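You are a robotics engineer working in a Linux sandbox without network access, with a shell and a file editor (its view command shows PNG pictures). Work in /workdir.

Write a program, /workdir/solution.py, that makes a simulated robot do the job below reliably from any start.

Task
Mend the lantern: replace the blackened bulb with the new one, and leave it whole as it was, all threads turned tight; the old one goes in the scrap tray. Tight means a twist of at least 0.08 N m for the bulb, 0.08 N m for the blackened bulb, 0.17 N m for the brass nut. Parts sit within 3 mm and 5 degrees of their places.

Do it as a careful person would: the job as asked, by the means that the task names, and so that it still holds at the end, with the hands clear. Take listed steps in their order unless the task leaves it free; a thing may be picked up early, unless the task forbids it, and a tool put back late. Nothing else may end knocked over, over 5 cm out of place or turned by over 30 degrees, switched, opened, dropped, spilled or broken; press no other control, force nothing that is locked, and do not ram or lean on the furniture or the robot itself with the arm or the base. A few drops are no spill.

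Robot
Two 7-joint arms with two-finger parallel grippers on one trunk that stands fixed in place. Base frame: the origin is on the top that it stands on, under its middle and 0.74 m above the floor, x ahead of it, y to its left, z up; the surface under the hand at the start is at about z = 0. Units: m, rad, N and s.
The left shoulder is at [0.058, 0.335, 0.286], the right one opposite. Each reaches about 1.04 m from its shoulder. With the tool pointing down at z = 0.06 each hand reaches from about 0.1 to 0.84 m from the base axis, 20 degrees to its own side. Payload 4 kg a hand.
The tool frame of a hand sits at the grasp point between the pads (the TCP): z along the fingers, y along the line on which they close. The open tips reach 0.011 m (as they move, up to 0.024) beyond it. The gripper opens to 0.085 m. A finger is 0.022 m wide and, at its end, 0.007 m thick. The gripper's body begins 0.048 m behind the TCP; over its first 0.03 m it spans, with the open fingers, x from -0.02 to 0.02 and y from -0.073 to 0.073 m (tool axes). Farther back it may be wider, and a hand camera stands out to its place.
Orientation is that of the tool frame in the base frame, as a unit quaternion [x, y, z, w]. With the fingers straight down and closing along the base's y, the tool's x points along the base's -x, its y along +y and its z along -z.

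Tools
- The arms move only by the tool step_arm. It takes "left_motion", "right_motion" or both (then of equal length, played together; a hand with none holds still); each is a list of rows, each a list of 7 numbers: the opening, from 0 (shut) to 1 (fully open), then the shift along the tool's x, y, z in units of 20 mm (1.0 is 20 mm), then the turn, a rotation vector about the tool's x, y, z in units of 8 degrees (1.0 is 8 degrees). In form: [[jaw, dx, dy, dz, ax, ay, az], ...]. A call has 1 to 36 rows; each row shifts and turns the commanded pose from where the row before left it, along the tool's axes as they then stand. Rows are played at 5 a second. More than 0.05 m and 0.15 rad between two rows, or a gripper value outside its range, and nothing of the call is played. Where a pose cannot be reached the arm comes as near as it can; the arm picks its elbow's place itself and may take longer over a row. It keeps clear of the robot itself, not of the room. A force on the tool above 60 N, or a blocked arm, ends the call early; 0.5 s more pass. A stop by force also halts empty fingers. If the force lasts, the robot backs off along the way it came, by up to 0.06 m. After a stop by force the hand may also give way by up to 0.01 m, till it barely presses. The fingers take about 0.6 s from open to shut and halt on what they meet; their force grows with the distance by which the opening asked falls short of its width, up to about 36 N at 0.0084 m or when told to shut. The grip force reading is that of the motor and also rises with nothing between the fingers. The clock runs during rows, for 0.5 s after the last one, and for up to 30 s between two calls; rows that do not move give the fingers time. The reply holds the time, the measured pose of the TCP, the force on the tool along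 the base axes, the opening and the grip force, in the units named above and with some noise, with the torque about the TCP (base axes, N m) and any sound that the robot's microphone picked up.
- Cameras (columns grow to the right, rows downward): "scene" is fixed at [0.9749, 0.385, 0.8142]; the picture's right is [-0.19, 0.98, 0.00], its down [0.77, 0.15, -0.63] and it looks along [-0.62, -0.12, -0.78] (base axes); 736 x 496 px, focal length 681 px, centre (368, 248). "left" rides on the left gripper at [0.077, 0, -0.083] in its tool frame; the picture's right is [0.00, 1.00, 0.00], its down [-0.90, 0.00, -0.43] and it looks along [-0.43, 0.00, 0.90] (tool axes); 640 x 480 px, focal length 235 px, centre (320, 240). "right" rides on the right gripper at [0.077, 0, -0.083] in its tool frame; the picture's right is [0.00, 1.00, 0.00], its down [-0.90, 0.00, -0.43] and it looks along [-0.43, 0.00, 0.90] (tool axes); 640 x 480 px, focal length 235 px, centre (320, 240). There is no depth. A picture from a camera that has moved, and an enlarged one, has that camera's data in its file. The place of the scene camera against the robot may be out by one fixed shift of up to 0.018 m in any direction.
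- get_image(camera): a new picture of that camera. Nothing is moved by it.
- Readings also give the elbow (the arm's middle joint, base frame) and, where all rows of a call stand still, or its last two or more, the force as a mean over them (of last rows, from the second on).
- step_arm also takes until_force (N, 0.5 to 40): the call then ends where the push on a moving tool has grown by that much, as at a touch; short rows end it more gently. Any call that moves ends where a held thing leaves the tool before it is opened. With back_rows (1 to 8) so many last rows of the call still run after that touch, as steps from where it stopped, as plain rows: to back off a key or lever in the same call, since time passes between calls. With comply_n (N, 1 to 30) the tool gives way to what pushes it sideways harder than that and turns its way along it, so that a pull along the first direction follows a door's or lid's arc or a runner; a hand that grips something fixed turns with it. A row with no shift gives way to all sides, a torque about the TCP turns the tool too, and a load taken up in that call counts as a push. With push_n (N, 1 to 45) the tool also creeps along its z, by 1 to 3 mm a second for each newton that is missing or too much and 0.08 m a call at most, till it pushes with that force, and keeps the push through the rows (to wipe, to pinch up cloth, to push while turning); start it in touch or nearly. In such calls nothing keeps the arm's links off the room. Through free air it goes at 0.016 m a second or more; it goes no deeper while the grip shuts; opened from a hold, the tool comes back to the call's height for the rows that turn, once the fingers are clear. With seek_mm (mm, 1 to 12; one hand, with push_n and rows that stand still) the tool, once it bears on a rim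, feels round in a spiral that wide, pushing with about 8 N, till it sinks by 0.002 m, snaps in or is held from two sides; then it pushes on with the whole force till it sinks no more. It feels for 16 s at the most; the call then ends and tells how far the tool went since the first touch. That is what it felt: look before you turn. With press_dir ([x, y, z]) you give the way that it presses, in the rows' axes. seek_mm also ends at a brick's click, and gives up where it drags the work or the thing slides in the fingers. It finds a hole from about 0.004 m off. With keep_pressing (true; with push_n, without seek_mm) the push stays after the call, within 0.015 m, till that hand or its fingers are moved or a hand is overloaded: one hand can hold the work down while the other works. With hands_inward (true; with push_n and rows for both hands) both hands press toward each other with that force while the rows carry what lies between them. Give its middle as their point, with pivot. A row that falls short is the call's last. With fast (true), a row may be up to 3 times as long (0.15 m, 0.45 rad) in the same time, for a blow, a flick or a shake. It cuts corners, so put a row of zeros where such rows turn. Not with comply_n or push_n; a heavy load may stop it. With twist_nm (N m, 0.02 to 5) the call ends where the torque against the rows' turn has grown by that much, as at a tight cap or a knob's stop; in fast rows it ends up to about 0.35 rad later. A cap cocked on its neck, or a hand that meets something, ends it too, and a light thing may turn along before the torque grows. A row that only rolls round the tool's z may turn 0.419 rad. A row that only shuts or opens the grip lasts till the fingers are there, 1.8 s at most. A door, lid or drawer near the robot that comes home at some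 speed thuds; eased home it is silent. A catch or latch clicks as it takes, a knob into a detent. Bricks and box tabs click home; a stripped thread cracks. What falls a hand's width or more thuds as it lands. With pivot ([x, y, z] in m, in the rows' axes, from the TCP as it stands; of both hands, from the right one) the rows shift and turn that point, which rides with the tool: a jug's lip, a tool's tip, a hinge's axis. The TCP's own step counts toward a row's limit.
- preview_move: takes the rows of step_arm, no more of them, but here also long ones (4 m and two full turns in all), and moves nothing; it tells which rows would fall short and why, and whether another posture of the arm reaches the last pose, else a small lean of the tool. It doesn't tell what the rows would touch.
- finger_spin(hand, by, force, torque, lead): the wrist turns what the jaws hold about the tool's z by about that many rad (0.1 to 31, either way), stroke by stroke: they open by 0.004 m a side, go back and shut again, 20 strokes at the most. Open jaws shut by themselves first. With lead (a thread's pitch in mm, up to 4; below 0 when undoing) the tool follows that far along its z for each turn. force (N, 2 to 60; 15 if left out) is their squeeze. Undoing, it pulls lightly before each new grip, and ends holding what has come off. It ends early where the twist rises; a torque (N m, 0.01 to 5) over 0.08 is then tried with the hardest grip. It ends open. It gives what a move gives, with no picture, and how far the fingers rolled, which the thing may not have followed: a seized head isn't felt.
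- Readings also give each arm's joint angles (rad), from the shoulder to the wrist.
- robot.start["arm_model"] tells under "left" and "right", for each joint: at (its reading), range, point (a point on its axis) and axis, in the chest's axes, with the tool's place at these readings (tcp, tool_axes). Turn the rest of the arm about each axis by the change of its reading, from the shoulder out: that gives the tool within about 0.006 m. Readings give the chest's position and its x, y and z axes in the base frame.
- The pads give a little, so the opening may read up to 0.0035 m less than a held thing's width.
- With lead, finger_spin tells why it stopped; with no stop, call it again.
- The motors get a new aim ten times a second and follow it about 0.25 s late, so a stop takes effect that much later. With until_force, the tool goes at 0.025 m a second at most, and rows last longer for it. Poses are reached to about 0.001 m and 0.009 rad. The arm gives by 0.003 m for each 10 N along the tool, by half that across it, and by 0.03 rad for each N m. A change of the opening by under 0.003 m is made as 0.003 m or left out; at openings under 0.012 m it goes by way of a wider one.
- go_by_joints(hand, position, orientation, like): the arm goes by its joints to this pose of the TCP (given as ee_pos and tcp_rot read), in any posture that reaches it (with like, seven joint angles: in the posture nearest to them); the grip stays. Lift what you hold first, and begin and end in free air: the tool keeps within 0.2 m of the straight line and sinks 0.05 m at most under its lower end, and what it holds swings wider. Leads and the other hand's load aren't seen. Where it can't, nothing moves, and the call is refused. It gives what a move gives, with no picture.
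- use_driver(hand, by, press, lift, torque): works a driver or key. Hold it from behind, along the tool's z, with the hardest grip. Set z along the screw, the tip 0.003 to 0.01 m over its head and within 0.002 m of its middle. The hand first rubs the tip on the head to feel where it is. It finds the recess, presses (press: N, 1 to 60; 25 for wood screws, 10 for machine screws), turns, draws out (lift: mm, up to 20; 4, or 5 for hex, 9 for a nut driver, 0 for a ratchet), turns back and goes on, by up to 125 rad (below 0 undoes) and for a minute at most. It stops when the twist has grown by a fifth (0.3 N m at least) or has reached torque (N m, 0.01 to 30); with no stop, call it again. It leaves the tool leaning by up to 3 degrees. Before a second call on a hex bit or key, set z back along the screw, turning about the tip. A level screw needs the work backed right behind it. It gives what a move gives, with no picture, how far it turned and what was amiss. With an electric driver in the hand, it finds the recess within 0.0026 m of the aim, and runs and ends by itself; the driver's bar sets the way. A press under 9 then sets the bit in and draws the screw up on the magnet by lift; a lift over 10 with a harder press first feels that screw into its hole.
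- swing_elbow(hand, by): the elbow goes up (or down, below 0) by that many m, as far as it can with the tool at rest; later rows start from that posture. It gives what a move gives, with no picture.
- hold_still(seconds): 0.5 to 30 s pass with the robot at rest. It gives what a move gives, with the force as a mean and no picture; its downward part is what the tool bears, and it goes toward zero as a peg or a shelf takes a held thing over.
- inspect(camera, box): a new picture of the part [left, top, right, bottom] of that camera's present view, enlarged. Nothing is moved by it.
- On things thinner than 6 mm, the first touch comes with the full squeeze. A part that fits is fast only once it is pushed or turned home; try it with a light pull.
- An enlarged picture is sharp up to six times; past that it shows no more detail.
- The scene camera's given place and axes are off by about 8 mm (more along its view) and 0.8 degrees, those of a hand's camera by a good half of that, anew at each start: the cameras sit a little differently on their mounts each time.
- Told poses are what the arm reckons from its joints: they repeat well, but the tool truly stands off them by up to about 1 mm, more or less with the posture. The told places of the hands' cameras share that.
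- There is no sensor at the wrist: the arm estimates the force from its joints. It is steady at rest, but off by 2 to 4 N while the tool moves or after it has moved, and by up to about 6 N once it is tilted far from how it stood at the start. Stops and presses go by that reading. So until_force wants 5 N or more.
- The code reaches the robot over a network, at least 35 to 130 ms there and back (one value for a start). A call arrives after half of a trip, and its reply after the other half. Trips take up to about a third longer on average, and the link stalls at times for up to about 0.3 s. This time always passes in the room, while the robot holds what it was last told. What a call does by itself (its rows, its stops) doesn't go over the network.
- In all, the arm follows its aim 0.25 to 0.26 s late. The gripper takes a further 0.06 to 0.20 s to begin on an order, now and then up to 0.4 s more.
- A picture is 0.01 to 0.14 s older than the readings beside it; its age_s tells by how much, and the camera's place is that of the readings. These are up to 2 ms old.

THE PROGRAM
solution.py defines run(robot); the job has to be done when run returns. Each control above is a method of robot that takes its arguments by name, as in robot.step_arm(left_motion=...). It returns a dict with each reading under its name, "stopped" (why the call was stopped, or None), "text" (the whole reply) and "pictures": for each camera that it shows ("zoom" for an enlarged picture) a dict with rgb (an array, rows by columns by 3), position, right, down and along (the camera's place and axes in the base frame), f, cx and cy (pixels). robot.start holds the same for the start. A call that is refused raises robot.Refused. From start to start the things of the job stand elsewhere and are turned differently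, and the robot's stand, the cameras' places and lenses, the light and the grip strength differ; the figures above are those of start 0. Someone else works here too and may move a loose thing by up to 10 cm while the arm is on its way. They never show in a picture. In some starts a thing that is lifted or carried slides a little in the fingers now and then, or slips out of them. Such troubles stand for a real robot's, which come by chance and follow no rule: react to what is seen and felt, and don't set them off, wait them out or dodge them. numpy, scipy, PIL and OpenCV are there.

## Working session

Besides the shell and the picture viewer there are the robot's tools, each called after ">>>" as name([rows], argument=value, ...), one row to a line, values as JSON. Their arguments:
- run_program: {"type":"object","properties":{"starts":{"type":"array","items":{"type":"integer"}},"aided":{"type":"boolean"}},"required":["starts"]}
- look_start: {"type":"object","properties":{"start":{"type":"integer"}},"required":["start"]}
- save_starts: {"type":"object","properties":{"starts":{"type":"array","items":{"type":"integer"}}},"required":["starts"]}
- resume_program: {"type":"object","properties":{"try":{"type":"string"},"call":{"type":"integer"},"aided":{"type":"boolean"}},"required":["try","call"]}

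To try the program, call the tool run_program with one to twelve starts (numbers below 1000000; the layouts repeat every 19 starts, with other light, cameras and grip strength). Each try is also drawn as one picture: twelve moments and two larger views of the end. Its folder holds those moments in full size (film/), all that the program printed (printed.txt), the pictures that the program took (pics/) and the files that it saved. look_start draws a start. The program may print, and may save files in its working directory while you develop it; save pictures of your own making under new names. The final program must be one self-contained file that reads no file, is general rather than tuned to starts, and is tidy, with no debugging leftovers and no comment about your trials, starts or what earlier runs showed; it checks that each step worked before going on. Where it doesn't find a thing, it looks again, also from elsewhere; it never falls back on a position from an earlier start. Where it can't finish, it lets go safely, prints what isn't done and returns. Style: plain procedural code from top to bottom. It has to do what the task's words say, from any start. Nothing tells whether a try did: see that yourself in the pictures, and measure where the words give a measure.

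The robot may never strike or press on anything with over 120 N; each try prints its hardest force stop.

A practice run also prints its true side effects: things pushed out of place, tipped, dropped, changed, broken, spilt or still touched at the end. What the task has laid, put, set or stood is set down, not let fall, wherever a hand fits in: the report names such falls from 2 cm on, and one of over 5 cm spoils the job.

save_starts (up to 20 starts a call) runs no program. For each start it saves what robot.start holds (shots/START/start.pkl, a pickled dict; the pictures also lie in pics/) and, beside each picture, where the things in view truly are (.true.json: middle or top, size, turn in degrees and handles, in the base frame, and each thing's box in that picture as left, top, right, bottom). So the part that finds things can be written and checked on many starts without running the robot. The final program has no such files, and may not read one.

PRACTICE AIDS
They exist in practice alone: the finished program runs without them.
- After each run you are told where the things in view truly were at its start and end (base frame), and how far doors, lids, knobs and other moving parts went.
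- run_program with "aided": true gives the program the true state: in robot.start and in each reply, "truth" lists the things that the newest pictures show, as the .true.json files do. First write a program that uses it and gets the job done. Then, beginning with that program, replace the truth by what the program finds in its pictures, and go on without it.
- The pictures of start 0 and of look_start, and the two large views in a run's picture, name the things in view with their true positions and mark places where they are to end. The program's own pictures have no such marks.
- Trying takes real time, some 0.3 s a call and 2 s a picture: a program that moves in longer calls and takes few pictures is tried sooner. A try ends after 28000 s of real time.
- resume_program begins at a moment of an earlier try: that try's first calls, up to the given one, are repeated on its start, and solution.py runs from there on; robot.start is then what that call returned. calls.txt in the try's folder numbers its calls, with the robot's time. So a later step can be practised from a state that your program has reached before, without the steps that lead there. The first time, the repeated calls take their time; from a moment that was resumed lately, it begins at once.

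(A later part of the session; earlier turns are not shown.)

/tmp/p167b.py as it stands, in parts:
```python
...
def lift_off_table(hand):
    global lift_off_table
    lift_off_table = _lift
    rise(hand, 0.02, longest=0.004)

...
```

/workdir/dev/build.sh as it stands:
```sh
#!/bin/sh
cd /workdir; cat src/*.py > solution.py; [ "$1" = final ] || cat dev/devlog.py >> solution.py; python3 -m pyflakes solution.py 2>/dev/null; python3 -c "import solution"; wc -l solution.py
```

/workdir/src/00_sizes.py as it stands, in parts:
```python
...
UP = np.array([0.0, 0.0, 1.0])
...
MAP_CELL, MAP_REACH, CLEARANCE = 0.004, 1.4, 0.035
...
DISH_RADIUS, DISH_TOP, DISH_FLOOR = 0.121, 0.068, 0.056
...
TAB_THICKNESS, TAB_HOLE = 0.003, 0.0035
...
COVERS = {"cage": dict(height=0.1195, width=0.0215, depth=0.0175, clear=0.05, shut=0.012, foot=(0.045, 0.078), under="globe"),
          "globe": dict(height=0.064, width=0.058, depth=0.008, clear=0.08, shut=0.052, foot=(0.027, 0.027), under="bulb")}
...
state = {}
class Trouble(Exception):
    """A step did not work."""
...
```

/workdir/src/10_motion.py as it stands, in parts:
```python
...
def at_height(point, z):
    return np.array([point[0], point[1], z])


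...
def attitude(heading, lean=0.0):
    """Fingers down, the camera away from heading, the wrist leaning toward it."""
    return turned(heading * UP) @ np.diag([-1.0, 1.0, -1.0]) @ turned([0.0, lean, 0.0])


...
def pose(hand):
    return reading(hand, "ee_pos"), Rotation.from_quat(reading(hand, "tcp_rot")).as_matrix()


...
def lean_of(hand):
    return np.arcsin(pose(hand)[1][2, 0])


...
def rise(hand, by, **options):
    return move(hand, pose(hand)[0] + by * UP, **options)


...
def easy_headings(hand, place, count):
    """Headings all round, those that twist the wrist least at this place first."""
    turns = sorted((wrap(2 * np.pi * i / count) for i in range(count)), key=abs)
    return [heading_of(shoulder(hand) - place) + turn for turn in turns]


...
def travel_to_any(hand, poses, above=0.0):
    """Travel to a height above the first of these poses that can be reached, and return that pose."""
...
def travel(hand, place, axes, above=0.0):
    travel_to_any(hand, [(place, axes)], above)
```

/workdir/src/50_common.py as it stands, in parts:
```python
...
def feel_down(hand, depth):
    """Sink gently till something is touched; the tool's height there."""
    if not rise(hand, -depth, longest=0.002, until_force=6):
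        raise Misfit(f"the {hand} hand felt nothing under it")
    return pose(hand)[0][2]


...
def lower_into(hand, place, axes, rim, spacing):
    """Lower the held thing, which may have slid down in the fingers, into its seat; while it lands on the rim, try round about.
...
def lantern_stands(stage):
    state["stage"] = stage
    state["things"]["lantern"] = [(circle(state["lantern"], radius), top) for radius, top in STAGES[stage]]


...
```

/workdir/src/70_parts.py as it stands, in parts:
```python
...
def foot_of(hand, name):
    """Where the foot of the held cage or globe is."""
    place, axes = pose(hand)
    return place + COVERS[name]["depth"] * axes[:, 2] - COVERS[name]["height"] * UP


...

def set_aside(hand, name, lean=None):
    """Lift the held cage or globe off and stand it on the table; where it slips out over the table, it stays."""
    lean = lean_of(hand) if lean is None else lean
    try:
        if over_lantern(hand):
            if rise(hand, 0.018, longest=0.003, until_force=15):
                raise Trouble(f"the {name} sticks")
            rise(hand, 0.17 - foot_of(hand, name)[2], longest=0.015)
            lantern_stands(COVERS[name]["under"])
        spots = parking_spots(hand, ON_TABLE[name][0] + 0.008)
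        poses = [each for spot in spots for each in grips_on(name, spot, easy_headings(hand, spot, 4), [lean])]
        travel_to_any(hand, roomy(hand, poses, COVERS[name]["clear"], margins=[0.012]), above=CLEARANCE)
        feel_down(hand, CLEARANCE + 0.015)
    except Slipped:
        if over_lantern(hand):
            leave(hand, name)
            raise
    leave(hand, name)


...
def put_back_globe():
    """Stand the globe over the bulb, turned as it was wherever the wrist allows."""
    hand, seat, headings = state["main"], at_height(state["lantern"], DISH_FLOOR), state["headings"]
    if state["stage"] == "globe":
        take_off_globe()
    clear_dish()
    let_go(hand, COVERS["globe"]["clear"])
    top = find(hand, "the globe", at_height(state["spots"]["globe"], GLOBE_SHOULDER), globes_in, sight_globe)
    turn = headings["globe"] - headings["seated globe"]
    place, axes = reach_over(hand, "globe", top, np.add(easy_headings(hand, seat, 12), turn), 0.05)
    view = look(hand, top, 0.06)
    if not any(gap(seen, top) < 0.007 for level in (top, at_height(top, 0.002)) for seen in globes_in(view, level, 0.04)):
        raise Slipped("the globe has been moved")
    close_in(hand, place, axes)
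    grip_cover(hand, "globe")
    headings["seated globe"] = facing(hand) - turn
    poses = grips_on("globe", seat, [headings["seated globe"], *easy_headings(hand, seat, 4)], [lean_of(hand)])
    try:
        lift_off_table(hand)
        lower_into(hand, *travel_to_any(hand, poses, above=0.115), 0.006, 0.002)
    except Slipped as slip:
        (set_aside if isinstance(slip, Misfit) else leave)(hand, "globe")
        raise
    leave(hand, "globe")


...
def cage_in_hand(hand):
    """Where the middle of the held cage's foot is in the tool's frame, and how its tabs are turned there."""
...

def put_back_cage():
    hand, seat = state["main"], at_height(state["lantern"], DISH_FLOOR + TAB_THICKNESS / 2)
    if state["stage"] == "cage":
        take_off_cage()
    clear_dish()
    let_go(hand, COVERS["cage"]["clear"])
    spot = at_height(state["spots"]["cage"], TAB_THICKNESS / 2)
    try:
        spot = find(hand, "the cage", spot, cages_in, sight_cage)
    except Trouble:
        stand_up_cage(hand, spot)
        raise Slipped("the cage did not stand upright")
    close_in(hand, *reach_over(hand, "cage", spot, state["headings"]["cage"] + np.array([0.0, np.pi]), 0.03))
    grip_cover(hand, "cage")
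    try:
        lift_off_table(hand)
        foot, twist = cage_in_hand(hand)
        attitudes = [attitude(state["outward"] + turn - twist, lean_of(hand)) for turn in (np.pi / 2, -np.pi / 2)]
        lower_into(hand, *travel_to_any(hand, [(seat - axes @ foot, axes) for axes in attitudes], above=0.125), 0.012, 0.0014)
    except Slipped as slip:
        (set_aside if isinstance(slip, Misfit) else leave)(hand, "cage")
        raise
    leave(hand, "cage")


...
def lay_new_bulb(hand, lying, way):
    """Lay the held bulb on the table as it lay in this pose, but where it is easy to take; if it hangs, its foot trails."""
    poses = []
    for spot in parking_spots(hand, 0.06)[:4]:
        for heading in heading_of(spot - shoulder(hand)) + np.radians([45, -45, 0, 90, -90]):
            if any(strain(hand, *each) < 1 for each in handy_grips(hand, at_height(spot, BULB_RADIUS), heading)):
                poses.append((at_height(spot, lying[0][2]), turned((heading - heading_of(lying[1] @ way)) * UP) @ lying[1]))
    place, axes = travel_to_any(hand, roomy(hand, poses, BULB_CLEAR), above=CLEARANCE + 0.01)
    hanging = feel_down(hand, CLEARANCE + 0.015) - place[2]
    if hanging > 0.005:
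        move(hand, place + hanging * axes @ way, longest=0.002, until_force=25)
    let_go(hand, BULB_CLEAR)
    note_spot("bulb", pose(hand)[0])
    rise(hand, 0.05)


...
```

```bash
cd /workdir && ls -ld --time-style=full-iso runs/050_start176 runs/050_start187 runs/050_start187/* runs/049_start167| awk '{print $6,$7, $9}'; python3 - <<'E'
import sys; sys.path.insert(0,'dev'); from ed import *
sub('70_parts.py','''def set_aside(hand, name, lean=None):
''','''def lift_off_lantern(hand, name):
    if rise(hand, 0.018, longest=0.003, until_force=15):
        raise Trouble(f"the {name} sticks")
    rise(hand, 0.17 - foot_of(hand, name)[2], longest=0.015)
    lantern_stands(COVERS[name]["under"])


def set_aside(hand, name, lean=None):
''')
sub('70_parts.py','''            if rise(hand, 0.018, longest=0.003, until_force=15):
                raise Trouble(f"the {name} sticks")
            rise(hand, 0.17 - foot_of(hand, name)[2], longest=0.015)
            lantern_stands(COVERS[name]["under"])
        spots''','''            lift_off_lantern(hand, name)
        spots''')
sub('70_parts.py','''def put_back_cage():
    hand, seat = state["main"], at_height(state["lantern"], DISH_FLOOR + TAB_THICKNESS / 2)
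''','''def seat_cage(hand):
    """Lower the held cage onto its studs. It may turn in the fingers on the way, so after a miss it is measured anew over the table."""
    seat = at_height(state["lantern"], DISH_FLOOR + TAB_THICKNESS / 2)
    lift_off_table(hand)
    over_table = pose(hand)[0] + 0.01 * UP, pose(hand)[1]
    for tries_left in (2, 1, 0):
        foot, twist = cage_in_hand(hand)
        attitudes = [attitude(state["outward"] + turn - twist, lean_of(hand)) for turn in (np.pi / 2, -np.pi / 2)]
        try:
            return lower_into(hand, *travel_to_any(hand, [(seat - axes @ foot, axes) for axes in attitudes], above=0.125), 0.012, 0.0014)
        except Misfit:
            if not tries_left:
                raise
        lift_off_lantern(hand, "cage")
        travel(hand, *over_table)


def put_back_cage():
    hand = state["main"]
''')
sub('70_parts.py','''        lift_off_table(hand)
        foot, twist = cage_in_hand(hand)
        attitudes = [attitude(state["outward"] + turn - twist, lean_of(hand)) for turn in (np.pi / 2, -np.pi / 2)]
        lower_into(hand, *travel_to_any(hand, [(seat - axes @ foot, axes) for axes in attitudes], above=0.125), 0.012, 0.0014)
    except Slipped as slip:''','''        seat_cage(hand)
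    except Slipped as slip:''')
sub('70_parts.py','''[headings["seated globe"], *easy_headings(hand, seat, 4)], [lean_of(hand)])''','''[headings["seated globe"], *easy_headings(hand, seat, 4)], [np.arcsin(axes[2, 0])])''')
sub('70_parts.py','''hanging = feel_down(hand, CLEARANCE + 0.015) - place[2]''','''hanging = feel_down(hand, CLEARANCE + 0.025) - place[2]''')
E
dev/build.sh; rm -f log.txt; grep -n "def seat_cage" -A45 src/70_parts.py
```

```text
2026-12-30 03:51:50.711262435 runs/049_start167
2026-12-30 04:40:00.199132671 runs/050_start176
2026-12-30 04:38:35.919136456 runs/050_start187
1970-01-01 00:00:00.000000000 runs/050_start187/calls.txt
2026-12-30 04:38:35.819136461 runs/050_start187/film
1970-01-01 00:00:00.000000000 runs/050_start187/film.png
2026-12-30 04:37:54.235138328 runs/050_start187/log.txt
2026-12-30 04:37:44.668191745 runs/050_start187/pics
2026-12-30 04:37:45.771138708 runs/050_start187/printed.txt
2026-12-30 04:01:05.523237519 runs/050_start187/solution.py
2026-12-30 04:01:06.537180162 runs/050_start187/state_000_prepare.pkl
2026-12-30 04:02:03.503234915 runs/050_start187/state_041_take_off_nut.pkl
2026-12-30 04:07:38.035219892 runs/050_start187/state_125_take_off_nut.pkl
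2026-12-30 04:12:51.139205830 runs/050_start187/state_191_take_off_cage.pkl
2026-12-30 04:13:29.323204116 runs/050_start187/state_208_take_off_globe.pkl
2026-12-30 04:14:08.915202338 runs/050_start187/state_223_scrap_old_bulb.pkl
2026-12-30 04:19:28.351187992 runs/050_start187/state_279_fit_new_bulb.pkl
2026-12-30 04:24:39.251174030 runs/050_start187/state_350_put_back_globe.pkl
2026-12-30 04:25:28.411171822 runs/050_start187/state_375_put_back_cage.pkl
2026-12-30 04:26:28.095169142 runs/050_start187/state_405_put_back_nut.pkl
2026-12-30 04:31:19.223156068 runs/050_start187/state_482_put_back_nut.pkl
1819 solution.py
200:def seat_cage(hand):
201-    """Lower the held cage onto its studs. It may turn in the fingers on the way, so after a miss it is measured anew over the table."""
202-    seat = at_height(state["lantern"], DISH_FLOOR + TAB_THICKNESS / 2)
203-    lift_off_table(hand)
204-    over_table = pose(hand)[0] + 0.01 * UP, pose(hand)[1]
205-    for tries_left in (2, 1, 0):
206-        foot, twist = cage_in_hand(hand)
207-        attitudes = [attitude(state["outward"] + turn - twist, lean_of(hand)) for turn in (np.pi / 2, -np.pi / 2)]
208-        try:
209-            return lower_into(hand, *travel_to_any(hand, [(seat - axes @ foot, axes) for axes in attitudes], above=0.125), 0.012, 0.0014)
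210-        except Misfit:
211-            if not tries_left:
212-                raise
213-        lift_off_lantern(hand, "cage")
214-        travel(hand, *over_table)
215-
216-
217-def put_back_cage():
218-    hand = state["main"]
219-    if state["stage"] == "cage":
220-        take_off_cage()
221-    clear_dish()
222-    let_go(hand, COVERS["cage"]["clear"])
223-    spot = at_height(state["spots"]["cage"], TAB_THICKNESS / 2)
224-    try:
225-        spot = find(hand, "the cage", spot, cages_in, sight_cage)
226-    except Trouble:
227-        stand_up_cage(hand, spot)
228-        raise Slipped("the cage did not stand upright")
229-    close_in(hand, *reach_over(hand, "cage", spot, state["headings"]["cage"] + np.array([0.0, np.pi]), 0.03))
230-    grip_cover(hand, "cage")
231-    try:
232-        seat_cage(hand)
233-    except Slipped as slip:
234-        (set_aside if isinstance(slip, Misfit) else leave)(hand, "cage")
235-        raise
236-    leave(hand, "cage")
237-
238-
239-# ---------------------------------------------------------------- the bulbs
240-
241-def grip_upright_bulb(hand):
242-    grip(hand, BULB_GRIP, 2 * BULB_RADIUS, lattice((-0.015, -0.015, 0.0), (0.015, 0.015, BULB_HOLD)))
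243-
244-
245-def spin_bulb(hand, foot, way, outcome, **options):
```

```bash
cd /workdir && cp -r src old/src_051
```

```text
(no output)
```

>>> run_program(starts=[186,179,176,184,188,189,190,191,192,193,194,196], aided=true)

```text
start 186: the program ran to its end; ended at 1472 s after 697 calls; force stops 0; side effects: none; picture: runs/051_start186/film.png
truly, at the start (base frame, m): glass globe middle [0.247, -0.389, 0.103], turned -45.0 degrees; wire cage middle [0.247, -0.389, 0.12], turned -45.0 degrees; bulb middle [0.203, -0.575, 0.016], turned -179.0 degrees; brass nut middle [0.201, -0.342, 0.067], turned -45.0 degrees; brass nut middle [0.294, -0.436, 0.067], turned -45.0 degrees; blackened bulb middle [0.247, -0.389, 0.098], turned -45.0 degrees; scrap tray top [0.443, -0.472, 0.004], turned 134.0 degrees; bulb block middle [0.399, -0.633, 0.012], turned -55.0 degrees; scrap tray middle [0.443, -0.472, 0.015], turned -46.0 degrees; leaflet middle [0.487, -0.21, 0.133], turned -54.0 degrees
truly, at the end (base frame, m): glass globe middle [0.247, -0.39, 0.103], turned -46.0 degrees; wire cage middle [0.248, -0.389, 0.12], turned -45.0 degrees; bulb middle [0.247, -0.389, 0.098], turned -68.0 degrees; brass nut middle [0.201, -0.342, 0.067], turned -7.0 degrees; brass nut middle [0.294, -0.436, 0.067], turned -45.0 degrees; blackened bulb middle [0.438, -0.475, 0.021], turned 132.0 degrees; scrap tray top [0.443, -0.472, 0.004], turned 134.0 degrees; scrap tray middle [0.443, -0.472, 0.015], turned -46.0 degrees; bulb block middle [0.399, -0.633, 0.012], turned -55.0 degrees; leaflet middle [0.487, -0.21, 0.133], turned -54.0 degrees
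The lantern is mended.

start 179: the program ran to its end; ended at 1477 s after 705 calls; force stops 0; side effects: none; picture: runs/051_start179/film.png
truly, at the start (base frame, m): glass globe middle [0.247, -0.389, 0.103], turned -45.0 degrees; wire cage middle [0.247, -0.389, 0.12], turned -45.0 degrees; bulb middle [0.276, -0.586, 0.016], turned 62.0 degrees; brass nut middle [0.201, -0.342, 0.067], turned -45.0 degrees; brass nut middle [0.294, -0.436, 0.067], turned -45.0 degrees; blackened bulb middle [0.247, -0.389, 0.098], turned -45.0 degrees; scrap tray top [0.521, -0.462, 0.004], turned 111.0 degrees; leaflet middle [0.38, -0.1, 0.133], turned -50.0 degrees; scrap tray middle [0.521, -0.462, 0.015], turned -69.0 degrees; bulb block middle [0.342, -0.681, 0.012], turned -43.0 degrees
truly, at the end (base frame, m): glass globe middle [0.248, -0.389, 0.103], turned -45.0 degrees; wire cage middle [0.248, -0.389, 0.12], turned -45.0 degrees; bulb middle [0.247, -0.389, 0.098], turned -170.0 degrees; brass nut middle [0.201, -0.342, 0.067], turned -42.0 degrees; brass nut middle [0.294, -0.436, 0.067], turned -30.0 degrees; blackened bulb middle [0.501, -0.453, 0.02], turned -58.0 degrees; scrap tray top [0.521, -0.462, 0.004], turned 111.0 degrees; leaflet middle [0.38, -0.1, 0.133], turned -50.0 degrees; scrap tray middle [0.521, -0.462, 0.015], turned -69.0 degrees
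Trying again: the new bulb has to be laid where it is easier to take.
The lantern is mended.

start 176: the program ran to its end; ended at 1470 s after 689 calls; force stops 0; side effects: none; picture: runs/051_start176/film.png
truly, at the start (base frame, m): glass globe middle [0.247, -0.389, 0.103], turned -45.0 degrees; wire cage middle [0.247, -0.389, 0.12], turned -45.0 degrees; bulb middle [0.383, -0.488, 0.016], turned -91.0 degrees; brass nut middle [0.201, -0.342, 0.067], turned -45.0 degrees; brass nut middle [0.294, -0.436, 0.067], turned -45.0 degrees; blackened bulb middle [0.247, -0.389, 0.098], turned -45.0 degrees; scrap tray top [0.527, -0.559, 0.004], turned 139.0 degrees; scrap tray middle [0.527, -0.559, 0.015], turned -41.0 degrees; leaflet middle [0.346, -0.12, 0.133], turned -51.0 degrees; bulb block middle [0.234, -0.609, 0.012], turned -45.0 degrees
truly, at the end (base frame, m): glass globe middle [0.248, -0.389, 0.103], turned -45.0 degrees; wire cage middle [0.248, -0.389, 0.12], turned -45.0 degrees; bulb middle [0.247, -0.389, 0.098], turned -67.0 degrees; brass nut middle [0.201, -0.342, 0.067], turned 5.0 degrees; brass nut middle [0.294, -0.436, 0.067], turned 80.0 degrees; blackened bulb middle [0.534, -0.564, 0.021], turned -67.0 degrees; scrap tray top [0.527, -0.559, 0.004], turned 139.0 degrees; leaflet middle [0.346, -0.12, 0.133], turned -51.0 degrees; bulb block middle [0.234, -0.609, 0.012], turned -45.0 degrees; scrap tray middle [0.527, -0.559, 0.015], turned -41.0 degrees
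Trying again: the right hand missed its grip.
The lantern is mended.

start 184: the program ran to its end; ended at 1326 s after 613 calls; force stops 0; side effects: none; picture: runs/051_start184/film.png
truly, at the start (base frame, m): glass globe middle [0.247, -0.389, 0.103], turned -45.0 degrees; wire cage middle [0.247, -0.389, 0.12], turned -45.0 degrees; bulb middle [0.291, -0.592, 0.016], turned -20.0 degrees; brass nut middle [0.201, -0.342, 0.067], turned -45.0 degrees; brass nut middle [0.294, -0.436, 0.067], turned -45.0 degrees; blackened bulb middle [0.247, -0.389, 0.098], turned -45.0 degrees; scrap tray top [0.469, -0.53, 0.004], turned -72.0 degrees; scrap tray middle [0.469, -0.53, 0.015], turned 108.0 degrees; bulb block middle [0.367, -0.638, 0.012], turned -58.0 degrees; leaflet middle [0.547, -0.232, 0.133], turned -37.0 degrees
truly, at the end (base frame, m): glass globe middle [0.248, -0.389, 0.103], turned -46.0 degrees; wire cage middle [0.247, -0.388, 0.12], turned -44.0 degrees; bulb middle [0.247, -0.389, 0.098], turned -85.0 degrees; brass nut middle [0.201, -0.342, 0.067], turned 108.0 degrees; brass nut middle [0.294, -0.436, 0.067], turned -53.0 degrees; blackened bulb middle [0.475, -0.538, 0.021], turned -99.0 degrees; scrap tray top [0.469, -0.53, 0.004], turned -72.0 degrees; bulb block middle [0.367, -0.638, 0.012], turned -58.0 degrees; scrap tray middle [0.469, -0.53, 0.015], turned 108.0 degrees; leaflet middle [0.547, -0.232, 0.133], turned -37.0 degrees
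Trying again: the new bulb has to be laid where it is easier to take.
Trying again: the right hand lost what it held.
The lantern is mended.

start 188: the program ran to its end; ended at 1340 s after 601 calls; force stops 0; side effects: none; picture: runs/051_start188/film.png
truly, at the start (base frame, m): glass globe middle [0.247, -0.389, 0.103], turned -45.0 degrees; wire cage middle [0.247, -0.389, 0.12], turned -45.0 degrees; bulb middle [0.26, -0.567, 0.016], turned -107.0 degrees; brass nut middle [0.201, -0.342, 0.067], turned -45.0 degrees; brass nut middle [0.294, -0.436, 0.067], turned -45.0 degrees; blackened bulb middle [0.247, -0.389, 0.098], turned -45.0 degrees; scrap tray top [0.535, -0.459, 0.004], turned 136.0 degrees; leaflet middle [0.384, -0.144, 0.133], turned -55.0 degrees; bulb block middle [0.452, -0.574, 0.012], turned -46.0 degrees; scrap tray middle [0.535, -0.459, 0.015], turned -44.0 degrees
truly, at the end (base frame, m): glass globe middle [0.248, -0.389, 0.103], turned -46.0 degrees; wire cage middle [0.248, -0.388, 0.12], turned -45.0 degrees; bulb middle [0.247, -0.389, 0.098], turned -75.0 degrees; brass nut middle [0.201, -0.342, 0.067], turned 59.0 degrees; brass nut middle [0.294, -0.436, 0.067], turned -30.0 degrees; blackened bulb middle [0.532, -0.465, 0.021], turned -153.0 degrees; scrap tray top [0.535, -0.459, 0.004], turned 136.0 degrees; bulb block middle [0.452, -0.574, 0.012], turned -46.0 degrees; scrap tray middle [0.535, -0.459, 0.015], turned -44.0 degrees; leaflet middle [0.384, -0.144, 0.133], turned -55.0 degrees
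The lantern is mended.

start 189: the program ran to its end; ended at 1232 s after 569 calls; force stops 0; side effects: none; picture: runs/051_start189/film.png
truly, at the start (base frame, m): glass globe middle [0.247, -0.389, 0.103], turned -45.0 degrees; wire cage middle [0.247, -0.389, 0.12], turned -45.0 degrees; bulb middle [0.356, -0.714, 0.016], turned -104.0 degrees; brass nut middle [0.201, -0.342, 0.067], turned -45.0 degrees; brass nut middle [0.294, -0.436, 0.067], turned -45.0 degrees; blackened bulb middle [0.247, -0.389, 0.098], turned -45.0 degrees; scrap tray top [0.449, -0.522, 0.004], turned 136.0 degrees; leaflet middle [0.52, -0.254, 0.133], turned -38.0 degrees; scrap tray middle [0.449, -0.522, 0.015], turned -44.0 degrees; bulb block middle [0.319, -0.625, 0.012], turned -28.0 degrees
truly, at the end (base frame, m): glass globe middle [0.248, -0.389, 0.103], turned -49.0 degrees; wire cage middle [0.247, -0.389, 0.12], turned -45.0 degrees; bulb middle [0.247, -0.389, 0.098], turned -74.0 degrees; brass nut middle [0.201, -0.342, 0.067], turned 169.0 degrees; brass nut middle [0.294, -0.436, 0.067], turned -136.0 degrees; blackened bulb middle [0.439, -0.524, 0.021], turned 118.0 degrees; scrap tray top [0.449, -0.522, 0.004], turned 136.0 degrees; leaflet middle [0.52, -0.254, 0.133], turned -38.0 degrees; scrap tray middle [0.449, -0.522, 0.015], turned -44.0 degrees; bulb block middle [0.319, -0.625, 0.012], turned -28.0 degrees
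The lantern is mended.

start 190: the program ran to its end; ended at 1272 s after 554 calls; force stops 0; side effects: none; picture: runs/051_start190/film.png
truly, at the start (base frame, m): glass globe middle [0.389, 0.248, 0.103], turned 45.0 degrees; wire cage middle [0.389, 0.248, 0.12], turned 45.0 degrees; bulb middle [0.488, 0.386, 0.016], turned 7.0 degrees; brass nut middle [0.342, 0.201, 0.067], turned 45.0 degrees; brass nut middle [0.436, 0.294, 0.067], turned 45.0 degrees; blackened bulb middle [0.389, 0.248, 0.098], turned 45.0 degrees; scrap tray top [0.567, 0.527, 0.004], turned -126.0 degrees; leaflet middle [0.277, 0.534, 0.133], turned 40.0 degrees; scrap tray middle [0.567, 0.527, 0.015], turned 54.0 degrees; bulb block middle [0.565, 0.313, 0.012], turned 70.0 degrees
truly, at the end (base frame, m): glass globe middle [0.39, 0.248, 0.103], turned 44.0 degrees; wire cage middle [0.39, 0.248, 0.12], turned 45.0 degrees; bulb middle [0.389, 0.248, 0.098], turned -61.0 degrees; brass nut middle [0.342, 0.201, 0.067], turned -131.0 degrees; brass nut middle [0.436, 0.294, 0.067], turned 98.0 degrees; blackened bulb middle [0.565, 0.517, 0.021], turned -14.0 degrees; scrap tray top [0.567, 0.527, 0.004], turned -126.0 degrees; leaflet middle [0.277, 0.534, 0.133], turned 40.0 degrees; scrap tray middle [0.567, 0.527, 0.015], turned 54.0 degrees
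The lantern is mended.

start 191: the program ran to its end; ended at 1338 s after 610 calls; force stops 0; side effects: none; picture: runs/051_start191/film.png
truly, at the start (base frame, m): glass globe middle [0.247, -0.389, 0.103], turned -45.0 degrees; wire cage middle [0.247, -0.389, 0.12], turned -45.0 degrees; bulb middle [0.363, -0.708, 0.016], turned -67.0 degrees; brass nut middle [0.201, -0.342, 0.067], turned -45.0 degrees; brass nut middle [0.294, -0.436, 0.067], turned -45.0 degrees; blackened bulb middle [0.247, -0.389, 0.098], turned -45.0 degrees; scrap tray top [0.439, -0.519, 0.004], turned 121.0 degrees; scrap tray middle [0.439, -0.519, 0.015], turned -59.0 degrees; leaflet middle [0.56, -0.22, 0.133], turned -41.0 degrees; bulb block middle [0.291, -0.6, 0.012], turned -41.0 degrees
truly, at the end (base frame, m): glass globe middle [0.248, -0.389, 0.103], turned -45.0 degrees; wire cage middle [0.247, -0.389, 0.12], turned -45.0 degrees; bulb middle [0.247, -0.389, 0.098], turned -86.0 degrees; brass nut middle [0.201, -0.342, 0.067], turned 49.0 degrees; brass nut middle [0.294, -0.436, 0.067], turned 81.0 degrees; blackened bulb middle [0.429, -0.505, 0.02], turned -59.0 degrees; scrap tray top [0.439, -0.519, 0.004], turned 121.0 degrees; scrap tray middle [0.439, -0.519, 0.015], turned -59.0 degrees; bulb block middle [0.291, -0.6, 0.012], turned -41.0 degrees; leaflet middle [0.56, -0.22, 0.133], turned -41.0 degrees
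The lantern is mended.

start 192: the program ran to its end; ended at 1269 s after 548 calls; force stops 0; side effects: none; picture: runs/051_start192/film.png
truly, at the start (base frame, m): glass globe middle [0.247, -0.389, 0.103], turned -45.0 degrees; wire cage middle [0.247, -0.389, 0.12], turned -45.0 degrees; bulb middle [0.359, -0.549, 0.016], turned -19.0 degrees; brass nut middle [0.201, -0.342, 0.067], turned -45.0 degrees; brass nut middle [0.294, -0.436, 0.067], turned -45.0 degrees; blackened bulb middle [0.247, -0.389, 0.098], turned -45.0 degrees; scrap tray top [0.493, -0.608, 0.004], turned 137.0 degrees; scrap tray middle [0.493, -0.608, 0.015], turned -43.0 degrees; leaflet middle [0.39, -0.189, 0.133], turned -55.0 degrees; bulb block middle [0.267, -0.618, 0.012], turned -44.0 degrees
truly, at the end (base frame, m): glass globe middle [0.249, -0.388, 0.103], turned -45.0 degrees; wire cage middle [0.248, -0.389, 0.12], turned -45.0 degrees; bulb middle [0.247, -0.389, 0.098], turned -115.0 degrees; brass nut middle [0.201, -0.342, 0.067], turned 114.0 degrees; brass nut middle [0.294, -0.436, 0.067], turned 101.0 degrees; blackened bulb middle [0.489, -0.601, 0.021], turned 122.0 degrees; scrap tray top [0.493, -0.608, 0.004], turned 137.0 degrees; leaflet middle [0.39, -0.189, 0.133], turned -55.0 degrees; bulb block middle [0.267, -0.618, 0.012], turned -44.0 degrees; scrap tray middle [0.493, -0.608, 0.015], turned -43.0 degrees
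The lantern is mended.

start 193: the program ran to its end; ended at 1235 s after 555 calls; force stops 0; side effects: none; picture: runs/051_start193/film.png
truly, at the start (base frame, m): glass globe middle [0.247, -0.389, 0.103], turned -45.0 degrees; wire cage middle [0.247, -0.389, 0.12], turned -45.0 degrees; bulb middle [0.311, -0.692, 0.016], turned -134.0 degrees; brass nut middle [0.201, -0.342, 0.067], turned -45.0 degrees; brass nut middle [0.294, -0.436, 0.067], turned -45.0 degrees; blackened bulb middle [0.247, -0.389, 0.098], turned -45.0 degrees; scrap tray top [0.525, -0.533, 0.004], turned 103.0 degrees; bulb block middle [0.38, -0.641, 0.012], turned -50.0 degrees; leaflet middle [0.406, -0.124, 0.133], turned -38.0 degrees; scrap tray middle [0.525, -0.533, 0.015], turned -77.0 degrees
truly, at the end (base frame, m): glass globe middle [0.248, -0.389, 0.103], turned -45.0 degrees; wire cage middle [0.247, -0.389, 0.12], turned -45.0 degrees; bulb middle [0.247, -0.389, 0.098], turned -99.0 degrees; brass nut middle [0.201, -0.342, 0.067], turned 31.0 degrees; brass nut middle [0.294, -0.436, 0.067], turned 6.0 degrees; blackened bulb middle [0.529, -0.535, 0.02], turned 11.0 degrees; scrap tray top [0.525, -0.533, 0.004], turned 103.0 degrees; bulb block middle [0.38, -0.641, 0.012], turned -50.0 degrees; leaflet middle [0.406, -0.124, 0.133], turned -38.0 degrees; scrap tray middle [0.525, -0.533, 0.015], turned -77.0 degrees
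The lantern is mended.

start 194: the program ran to its end; ended at 1272 s after 581 calls; force stops 0; side effects: none; picture: runs/051_start194/film.png
truly, at the start (base frame, m): glass globe middle [0.247, -0.389, 0.103], turned -45.0 degrees; wire cage middle [0.247, -0.389, 0.12], turned -45.0 degrees; bulb middle [0.425, -0.669, 0.016], turned -6.0 degrees; brass nut middle [0.201, -0.342, 0.067], turned -45.0 degrees; brass nut middle [0.294, -0.436, 0.067], turned -45.0 degrees; blackened bulb middle [0.247, -0.389, 0.098], turned -45.0 degrees; scrap tray top [0.463, -0.517, 0.004], turned 140.0 degrees; leaflet middle [0.418, -0.147, 0.133], turned -56.0 degrees; scrap tray middle [0.463, -0.517, 0.015], turned -40.0 degrees; bulb block middle [0.299, -0.57, 0.012], turned -82.0 degrees
truly, at the end (base frame, m): glass globe middle [0.248, -0.39, 0.103], turned -46.0 degrees; wire cage middle [0.247, -0.39, 0.12], turned -45.0 degrees; bulb middle [0.247, -0.389, 0.098], turned -107.0 degrees; brass nut middle [0.201, -0.342, 0.067], turned 95.0 degrees; brass nut middle [0.294, -0.436, 0.067], turned -29.0 degrees; blackened bulb middle [0.455, -0.52, 0.021], turned 116.0 degrees; scrap tray top [0.463, -0.517, 0.004], turned 140.0 degrees; bulb block middle [0.299, -0.57, 0.012], turned -82.0 degrees; scrap tray middle [0.463, -0.517, 0.015], turned -40.0 degrees; leaflet middle [0.418, -0.147, 0.133], turned -56.0 degrees
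The lantern is mended.

start 196: the program ran to its end; ended at 1186 s after 559 calls; force stops 0; side effects: none; picture: runs/051_start196/film.png
truly, at the start (base frame, m): glass globe middle [0.389, 0.247, 0.103], turned 45.0 degrees; wire cage middle [0.389, 0.247, 0.12], turned 45.0 degrees; bulb middle [0.61, 0.212, 0.016], turned -99.0 degrees; brass nut middle [0.342, 0.201, 0.067], turned 45.0 degrees; brass nut middle [0.436, 0.294, 0.067], turned 45.0 degrees; blackened bulb middle [0.389, 0.247, 0.098], turned 45.0 degrees; scrap tray top [0.515, 0.459, 0.004], turned -150.0 degrees; leaflet middle [0.253, 0.561, 0.133], turned 55.0 degrees; scrap tray middle [0.515, 0.459, 0.015], turned 30.0 degrees; bulb block middle [0.651, 0.395, 0.012], turned 68.0 degrees
truly, at the end (base frame, m): glass globe middle [0.388, 0.248, 0.103], turned 44.0 degrees; wire cage middle [0.389, 0.248, 0.12], turned 45.0 degrees; bulb middle [0.389, 0.247, 0.098], turned -84.0 degrees; brass nut middle [0.342, 0.201, 0.067], turned -156.0 degrees; brass nut middle [0.436, 0.294, 0.067], turned -175.0 degrees; blackened bulb middle [0.515, 0.45, 0.021], turned 30.0 degrees; scrap tray top [0.515, 0.459, 0.004], turned -150.0 degrees; leaflet middle [0.253, 0.561, 0.133], turned 55.0 degrees; scrap tray middle [0.515, 0.459, 0.015], turned 30.0 degrees
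Trying again: the new bulb has to be laid where it is easier to take.
The lantern is mended.
```

```bash
cd /workdir && for s in 176 184 186 179; do echo "== $s"; grep -n "^##\|RAISE\|cage_in_hand" runs/051_start$s/log.txt | cut -c1-200; done
```

```text
== 176
1:## prepare at call 0 t0
30:## take_off_nut at call 41 t37
128:## take_off_nut at call 130 t271
224:## take_off_cage at call 210 t473
240:## take_off_globe at call 227 t501
254:## scrap_old_bulb at call 242 t525
308:## fit_new_bulb at call 298 t699
374:## put_back_globe at call 363 t874
401:## put_back_cage at call 391 t908
418:  RAISE put_back_cage Slipped('the right hand missed its grip') ['wrapped', 'put_back_cage', 'grip_cover', 'grip']
420:## put_back_cage at call 408 t924
428:  RAISE sight_cage Slipped('the cage is not where it should be')
447:  = cage_in_hand ([0.0008 0.0004 0.1344], 0.00708)
512:  = cage_in_hand ([-0.0011 -0.0004  0.1332], 0.13991)
523:## put_back_nut at call 510 t1062
623:## put_back_nut at call 598 t1250
== 184
1:## prepare at call 0 t0
30:## take_off_nut at call 41 t37
116:## take_off_nut at call 120 t246
198:## take_off_cage at call 188 t425
214:## take_off_globe at call 205 t450
228:## scrap_old_bulb at call 220 t476
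282:## fit_new_bulb at call 276 t647
302:  RAISE fit_new_bulb Misfit('the new bulb has to be laid where it is easier to take') ['wrapped', 'fit_new_bulb', 'stand_new_bulb']
304:## fit_new_bulb at call 296 t677
322:  RAISE fit_new_bulb Slipped('the right hand lost what it held') ['lift_off_table', 'rise', 'move', 'follow']
324:## fit_new_bulb at call 313 t698
393:## put_back_globe at call 381 t872
418:## put_back_cage at call 407 t906
438:  = cage_in_hand ([ 0.0016 -0.0004  0.1365], 0.00555)
450:## put_back_nut at call 437 t944
539:## put_back_nut at call 514 t1121
== 186
1:## prepare at call 0 t0
30:## take_off_nut at call 41 t37
118:## take_off_nut at call 122 t247
193:## take_off_cage at call 186 t423
209:## take_off_globe at call 203 t450
223:## scrap_old_bulb at call 218 t476
277:## fit_new_bulb at call 274 t656
346:## put_back_globe at call 342 t840
370:## put_back_cage at call 367 t876
390:  = cage_in_hand ([0.0004 0.0006 0.1358], 0.00649)
464:  = cage_in_hand ([-0.0015 -0.0008  0.1386], 0.09213)
527:  = cage_in_hand ([-0.0032  0.0003  0.1407], 0.11959)
537:## put_back_nut at call 532 t1100
626:## put_back_nut at call 609 t1283
== 179
1:## prepare at call 0 t0
30:## take_off_nut at call 41 t36
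128:## take_off_nut at call 131 t246
216:## take_off_cage at call 205 t448
233:## take_off_globe at call 223 t475
248:## scrap_old_bulb at call 239 t502
302:## fit_new_bulb at call 295 t675
321:  RAISE fit_new_bulb Misfit('the new bulb has to be laid where it is easier to take') ['wrapped', 'fit_new_bulb', 'stand_new_bulb']
323:## fit_new_bulb at call 314 t704
328:  RAISE sight_bulb Slipped('the new bulb is not where it should be')
400:## put_back_globe at call 391 t886
427:## put_back_cage at call 419 t923
447:  = cage_in_hand ([ 0.0004 -0.0002  0.1347], 0.00384)
518:  = cage_in_hand ([-0.0021 -0.0003  0.1341], 0.13347)
529:## put_back_nut at call 519 t1052
626:## put_back_nut at call 602 t1244
```

```bash
cd /workdir && sed -n '401,450p' runs/051_start176/log.txt | cut -c1-220; echo; sed -n '312,332p' runs/051_start184/log.txt | cut -c1-240
```

```text
## put_back_cage at call 391 t908
393 try_travel<travel_to_any<look_from_above r t909 248.0 -388.6 198.3 y162 l0 F[ 0  0 -1] M-0.10 w80.0/0 e-3 q[-0.  -0.1  0.2  2.4  0.   0.9 -0. ]
394 try_travel<travel_to_any<look_from_above r t910 173.6 -366.3 239.1 y162 l0 F[ 2 -2  0] M-0.05 w80.0/0 e-9 q[-0.1 -0.4  0.1  2.4  0.1  1.2 -0.2]
395 pic
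396 set_opening<let_go<put_back_cage r t912 173.8 -366.3 239.1 y162 l0 F[ 2 -2  0] M-0.06 w49.9/0 e-9
398 try_travel<travel_to_any<reach_over r t915 376.8 -690.2 182.6 y131 l0 F[1 0 0] M-0.01 w49.9/0 e14 q[-0.5  0.5  0.5  1.6 -0.3  1.1  0.2]
399 try_travel<travel_to_any<reach_over r t916 376.6 -689.6 175.2 y131 l0 F[ 0 -1  1] M0.10 w49.9/0 e14 q[-0.5  0.6  0.5  1.6 -0.3  1.   0.3]
400 pic
  = tab_holes_in ([ 0.4254 -0.6461  0.0002], [ 0.3267 -0.7337  0.0002])
  = sight_cage [ 0.376  -0.6899  0.0015]
  = find [ 0.376  -0.6899  0.0015]
402 try_travel<travel_to_any<reach_over r t917 376.9 -690.5 184.1 y131 l0 F[ 0 -2 -2] M-0.09 w49.9/0 e14 q[-0.5  0.5  0.5  1.6 -0.3  1.1  0.3]
403 try_travel<travel_to_any<reach_over r t918 376.1 -689.5 183.1 y132 l0 F[ 1 -2 -1] M-0.11 w49.9/0 e14 q[-0.5  0.5  0.5  1.6 -0.3  1.1  0.3]
404 try_travel<travel_to_any<reach_over r t919 375.4 -690.4 167.1 y131 l0 F[1 0 2] M0.09 w49.9/0 e14 q[-0.5  0.6  0.5  1.6 -0.3  1.   0.3]
405 close_in<put_back_cage r t919 376.3 -689.9 167.4 y131 l0 F[1 0 2] M0.05 w49.9/0 e14
406 close_in<put_back_cage r t921 376.1 -689.4 136.3 y131 l0 F[ 0 -1  2] M0.12 w49.9/0 e14 {cage [ 439 -745   64] y-139 t0}
407 set_opening<grip<grip_cover r t922 376.0 -689.6 136.9 y132 l0 F[1 0 0] M0.13 w12.0/0 e14
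  RAISE put_back_cage Slipped('the right hand missed its grip') ['wrapped', 'put_back_cage', 'grip_cover', 'grip']
408 _run_code<_run_module_as_main r t924 376.0 -689.6 136.9 y132 l0 F[1 0 0] M0.14 w12.0/0 e14 q[-0.6  0.6  0.5  1.7 -0.3  0.9  0.3]
## put_back_cage at call 408 t924
410 try_travel<travel_to_any<look_from_above r t925 376.1 -689.5 186.2 y132 l0 F[ 1 -2 -1] M-0.04 w12.0/0 e14 q[-0.5  0.5  0.5  1.6 -0.3  1.1  0.3]
411 try_travel<travel_to_any<look_from_above r t928 174.0 -365.6 239.9 y162 l0 F[ 1 -2 -1] M0.03 w12.0/0 e-9 q[-0.  -0.4  0.2  2.4  0.1  1.2 -0.2]
412 pic
413 set_opening<let_go<put_back_cage r t930 175.0 -366.3 239.7 y162 l0 F[ 0 -1 -1] M0.02 w49.9/0 e-10
415 try_travel<travel_to_any<reach_over r t933 376.9 -687.9 184.0 y132 l0 F[1 0 0] M0.05 w49.9/0 e15 q[-0.5  0.5  0.5  1.6 -0.3  1.1  0.3]
416 try_travel<travel_to_any<reach_over r t935 375.6 -691.1 174.4 y132 l0 F[ 2 -1  0] M0.04 w49.9/0 e15 q[-0.5  0.6  0.5  1.6 -0.3  1.1  0.3]
417 pic
  RAISE sight_cage Slipped('the cage is not where it should be')
419 try_travel<travel_to_any<look_from_above r t936 376.4 -690.4 183.3 y132 l0 F[ 1 -1 -1] M0.00 w49.9/0 e15 q[-0.5  0.5  0.5  1.6 -0.3  1.1  0.3]
420 try_travel<travel_to_any<look_from_above r t938 357.2 -669.4 280.3 y131 l0 F[ 2 -2  0] M0.01 w49.9/0 e12 q[-0.5  0.4  0.5  1.5 -0.2  1.3  0.2]
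421 pic
423 try_travel<travel_to_any<reach_over r t940 439.5 -746.4 182.8 y130 l0 F[ 0 -2  0] M0.01 w49.9/0 e19 q[-0.6  0.7  0.5  1.2 -0.4  1.3  0.2]
424 try_travel<travel_to_any<reach_over r t940 439.7 -744.4 175.6 y130 l1 F[ 1 -2  1] M0.13 w49.9/0 e19 q[-0.6  0.7  0.5  1.3 -0.4  1.2  0.2]
425 pic
  = tab_holes_in ([ 0.4878 -0.7015  0.    ], [ 0.3884 -0.7884  0.    ])
  = sight_cage [ 0.4381 -0.745   0.0015]
  = find [ 0.4381 -0.745   0.0015]
427 try_travel<travel_to_any<reach_over r t942 439.2 -744.5 182.9 y130 l1 F[ 1 -2 -1] M-0.04 w49.9/0 e19 q[-0.6  0.7  0.5  1.3 -0.4  1.2  0.2]
428 try_travel<travel_to_any<reach_over r t943 438.4 -744.6 183.9 y131 l0 F[ 1 -1  0] M-0.04 w49.9/0 e19 q[-0.6  0.7  0.5  1.3 -0.3  1.2  0.2]
429 try_travel<travel_to_any<reach_over r t944 437.7 -746.2 167.1 y131 l0 F[ 1 -1  2] M0.10 w49.9/0 e19 q[-0.6  0.7  0.5  1.3 -0.4  1.2  0.2]
430 close_in<put_back_cage r t944 438.8 -744.3 167.3 y131 l0 F[ 2 -2  2] M0.01 w49.9/0 e19
431 close_in<put_back_cage r t946 438.1 -745.0 136.5 y131 l0 F[ 0 -1  3] M0.18 w49.9/0 e19
432 set_opening<grip<grip_cover r t947 438.1 -744.9 136.3 y131 l0 F[1 0 3] M0.21 w22.1/38 e19
433 lift_off_table<seat_cage<put_back_cage r t949 438.2 -744.9 165.0 y131 l0 F[ 0 -2 -2] M-0.14 w22.1/37 e19 {cage [ 439 -745   93] y-139 t0 hand[ 0.6 -0.5 72. ]}
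434 pic
  = tab_holes_in ([ 0.4882 -0.7024  0.0306], [ 0.3887 -0.7892  0.0306])
  = cage_in_hand ([0.0008 0.0004 0.1344], 0.00708)
436 try_travel<travel_to_any<seat_cage r t951 437.8 -744.4 171.3 y131 l0 F[ 1 -2 -1] M-0.02 w22.1/38 e18 q[-0.6  0.7  0.5  1.3 -0.3  1.2  0.2] {cage [ 438 -745   99] y-139 t0 hand[ 0.6  0.2 72.3]}
437 try_travel<travel_to_any<seat_cage r t955 246.4 -390.5 322.2 y-135 l0 F[ 1  0 -1] M-0.01 w22.1/37 e-5 q[-0.1 -0.3  0.1  2.   0.   1.4  1. ] {cage [ 247 -389  250] y-42 t0 hand[ 1.6 -0.6 72.2]}
438 try_travel<travel_to_any<seat_cage r t957 245.9 -389.9 316.6 y-136 l0 F[1 0 0] M0.06 w22.1/38 e-5 q[-0.1 -0.3  0.1  2.1  0.   1.4  1. ] {cage [ 247 -389  245] y-43 t1 hand[ 1.1 -0.2 71.6]}

  = sight_bulb [ 0.6627 -0.5727  0.0165]
  = find [ 0.6627 -0.5727  0.0165]
306 try_travel<travel_to_any<pick_new_bulb r t690 664.2 -568.9 94.3 y-112 l30 F[-1 -1 -2] M-0.05 w46.1/0 e2 q[-0.1  1.1  0.1  0.8  0.4  1.3  1.2]
307 try_travel<travel_to_any<pick_new_bulb r t690 664.9 -568.6 69.9 y-112 l30 F[-1 -1 -2] M-0.02 w46.1/0 e2 q[-0.1  1.1  0.1  0.9  0.4  1.3  1.2]
308 pic
309 close_in<pick_new_bulb<stand_new_bulb r t691 663.7 -569.0 69.6 y-112 l30 F[ 0 -2 -1] M-0.11 w46.1/0 e2
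310 close_in<pick_new_bulb<stand_new_bulb r t694 664.7 -568.9 29.1 y-112 l30 F[1 0 0] M-0.25 w46.1/0 e3
311 set_opening<grip<pick_new_bulb r t695 664.9 -568.9 29.4 y-112 l30 F[ 1  0 -1] M-0.37 w32.4/24 e3 {bulb [ 659 -586   16] y-17 t91 hand[-8.8  0.9 20.7]}
  = pick_new_bulb ([-0.0429 -0.      0.0393], [ 0.8664 -0.     -0.4994])
312 lift_off_table<stand_new_bulb<fit_new_bulb r t696 664.6 -568.9 57.7 y-112 l30 F[ 0  1 -2] M-0.19 w26.3/0 e2 !row 7 (right hand): the held thing left the tool {bulb [ 654 -591   16] y150 t91 hand[-0.2 -1.4 48.3]}
  RAISE fit_new_bulb Slipped('the right hand lost what it held') ['lift_off_table', 'rise', 'move', 'follow']
313 _run_code<_run_module_as_main r t698 664.5 -569.0 57.5 y-112 l30 F[ 0  1 -2] M-0.17 w26.3/0 e2 q[-0.1  1.2  0.1  0.8  0.4  1.3  1.2]
## fit_new_bulb at call 313 t698
314 set_opening<let_go<pick_new_bulb r t699 664.5 -568.9 57.5 y-112 l30 F[ 0  1 -2] M-0.18 w46.4/0 e2
316 try_travel<travel_to_any<look_from_above r t700 664.5 -569.1 62.0 y-112 l30 F[ 0  0 -2] M-0.14 w46.4/0 e3 q[-0.1  1.1  0.1  0.8  0.4  1.3  1.2]
317 try_travel<travel_to_any<look_from_above r t704 592.7 -540.3 129.7 y159 l0 F[ 0 -1  0] M0.01 w46.4/0 e5 q[-0.3  0.8  0.2  1.3 -0.1  1.1  0.1]
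318 pic
  = sight_bulb [ 0.659  -0.5779  0.0165]
320 try_travel<travel_to_any<look_from_above r t707 587.3 -547.1 130.2 y158 l0 F[0 0 1] M-0.11 w46.4/0 e6 q[-0.3  0.8  0.2  1.3 -0.1  1.1  0.1]
321 pic
  = sight_bulb [ 0.659  -0.5789  0.0165]
```

```bash
cd /workdir && dev/build.sh final && rm -f log.txt && python3 - <<'E'
import ast, re, builtins, collections
src=open('solution.py').read(); tree=ast.parse(src)
loads=collections.Counter(n.id for n in ast.walk(tree) if isinstance(n,ast.Name) and isinstance(n.ctx,ast.Load))
top=[]
for n in tree.body:
    if isinstance(n,(ast.FunctionDef,ast.ClassDef)): top.append(n.name)
    elif isinstance(n,ast.Assign): top+=[x.id for t in n.targets for x in ast.walk(t) if isinstance(x,ast.Name)]
    elif isinstance(n,(ast.Import,ast.ImportFrom)): top+=[(a.asname or a.name) for a in n.names]
print("unused top:",[t for t in top if not loads[t]])
print("dupes:",[t for t,c in collections.Counter(top).items() if c>1])
for f in tree.body:
    if isinstance(f,ast.FunctionDef):
        st={n.id for n in ast.walk(f) if isinstance(n,ast.Name) and isinstance(n.ctx,ast.Store)}
        args={a.arg for n in ast.walk(f) if isinstance(n,ast.arguments) for a in n.args+n.kwonlyargs+[x for x in (n.vararg,n.kwarg) if x]}
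        inner={n.name for n in ast.walk(f) if isinstance(n,ast.FunctionDef) and n is not f}|{n.name for n in ast.walk(f) if isinstance(n,ast.ExceptHandler) and n.name}
        ld={n.id for n in ast.walk(f) if isinstance(n,ast.Name) and isinstance(n.ctx,ast.Load)}
        un=(st|args|inner)-ld-{'_'}
        undefined=ld-st-args-inner-set(top)-set(dir(builtins))
        if un or undefined: print(f.name,"unused",un,"undefined",undefined)
print("longest line",max(map(len,src.split("\n"))))
E
grep -n -i "truth\|open(\|pickle\|debug\|trial\|aided\|imwrite\|print(" solution.py; grep -n "^ *#" solution.py; md5sum solution.py; cp solution.py old/final_052.py
```

```text
1744 solution.py
unused top: ['run']
dupes: []
longest line 150
792:            print(f"Trying again: {slip}.")
1718:        print(f"The hands may not be clear: {trouble}.")
1741:        print("The lantern is mended.")
1743:        print(f"Stopped: {trouble}. Not done: {', '.join(step[0] for step in to_do)}.")
14:# Sizes of the parts, and their heights over the table in the whole lantern.
26:# The middle of the lantern as (radius, top) steps, by its topmost part; and a part on the table as (radius, top).
31:# How nuts and bulbs are held: the tool's lean, its distance from the part, and the jaws' openings.
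36:# The two covers: the height and the width at which each is gripped, how far that lies beyond the tool's point,
37:# the openings that clear and hold it, half the size of its foot, and what it covers.
41:# The leans that take the hand nearer to its shoulder or farther from it than it gets upright.
64:# ---------------------------------------------------------------- geometry
120:# ---------------------------------------------------------------- moving
275:# ---------------------------------------------------------------- keeping clear
365:# ---------------------------------------------------------------- pictures
486:# ---------------------------------------------------------------- finding things in a picture
715:# ---------------------------------------------------------------- holding and placing
891:# ---------------------------------------------------------------- getting to know the table
1006:# ---------------------------------------------------------------- the nuts
1288:# ---------------------------------------------------------------- the cage and the globe
1367:        # A cage that has fallen back may lean on its studs, and it leans across its tabs.
1526:# ---------------------------------------------------------------- the bulbs
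1706:# ---------------------------------------------------------------- the job
e365ab3bcfef35aab18a5d366f3556f3  solution.py
```

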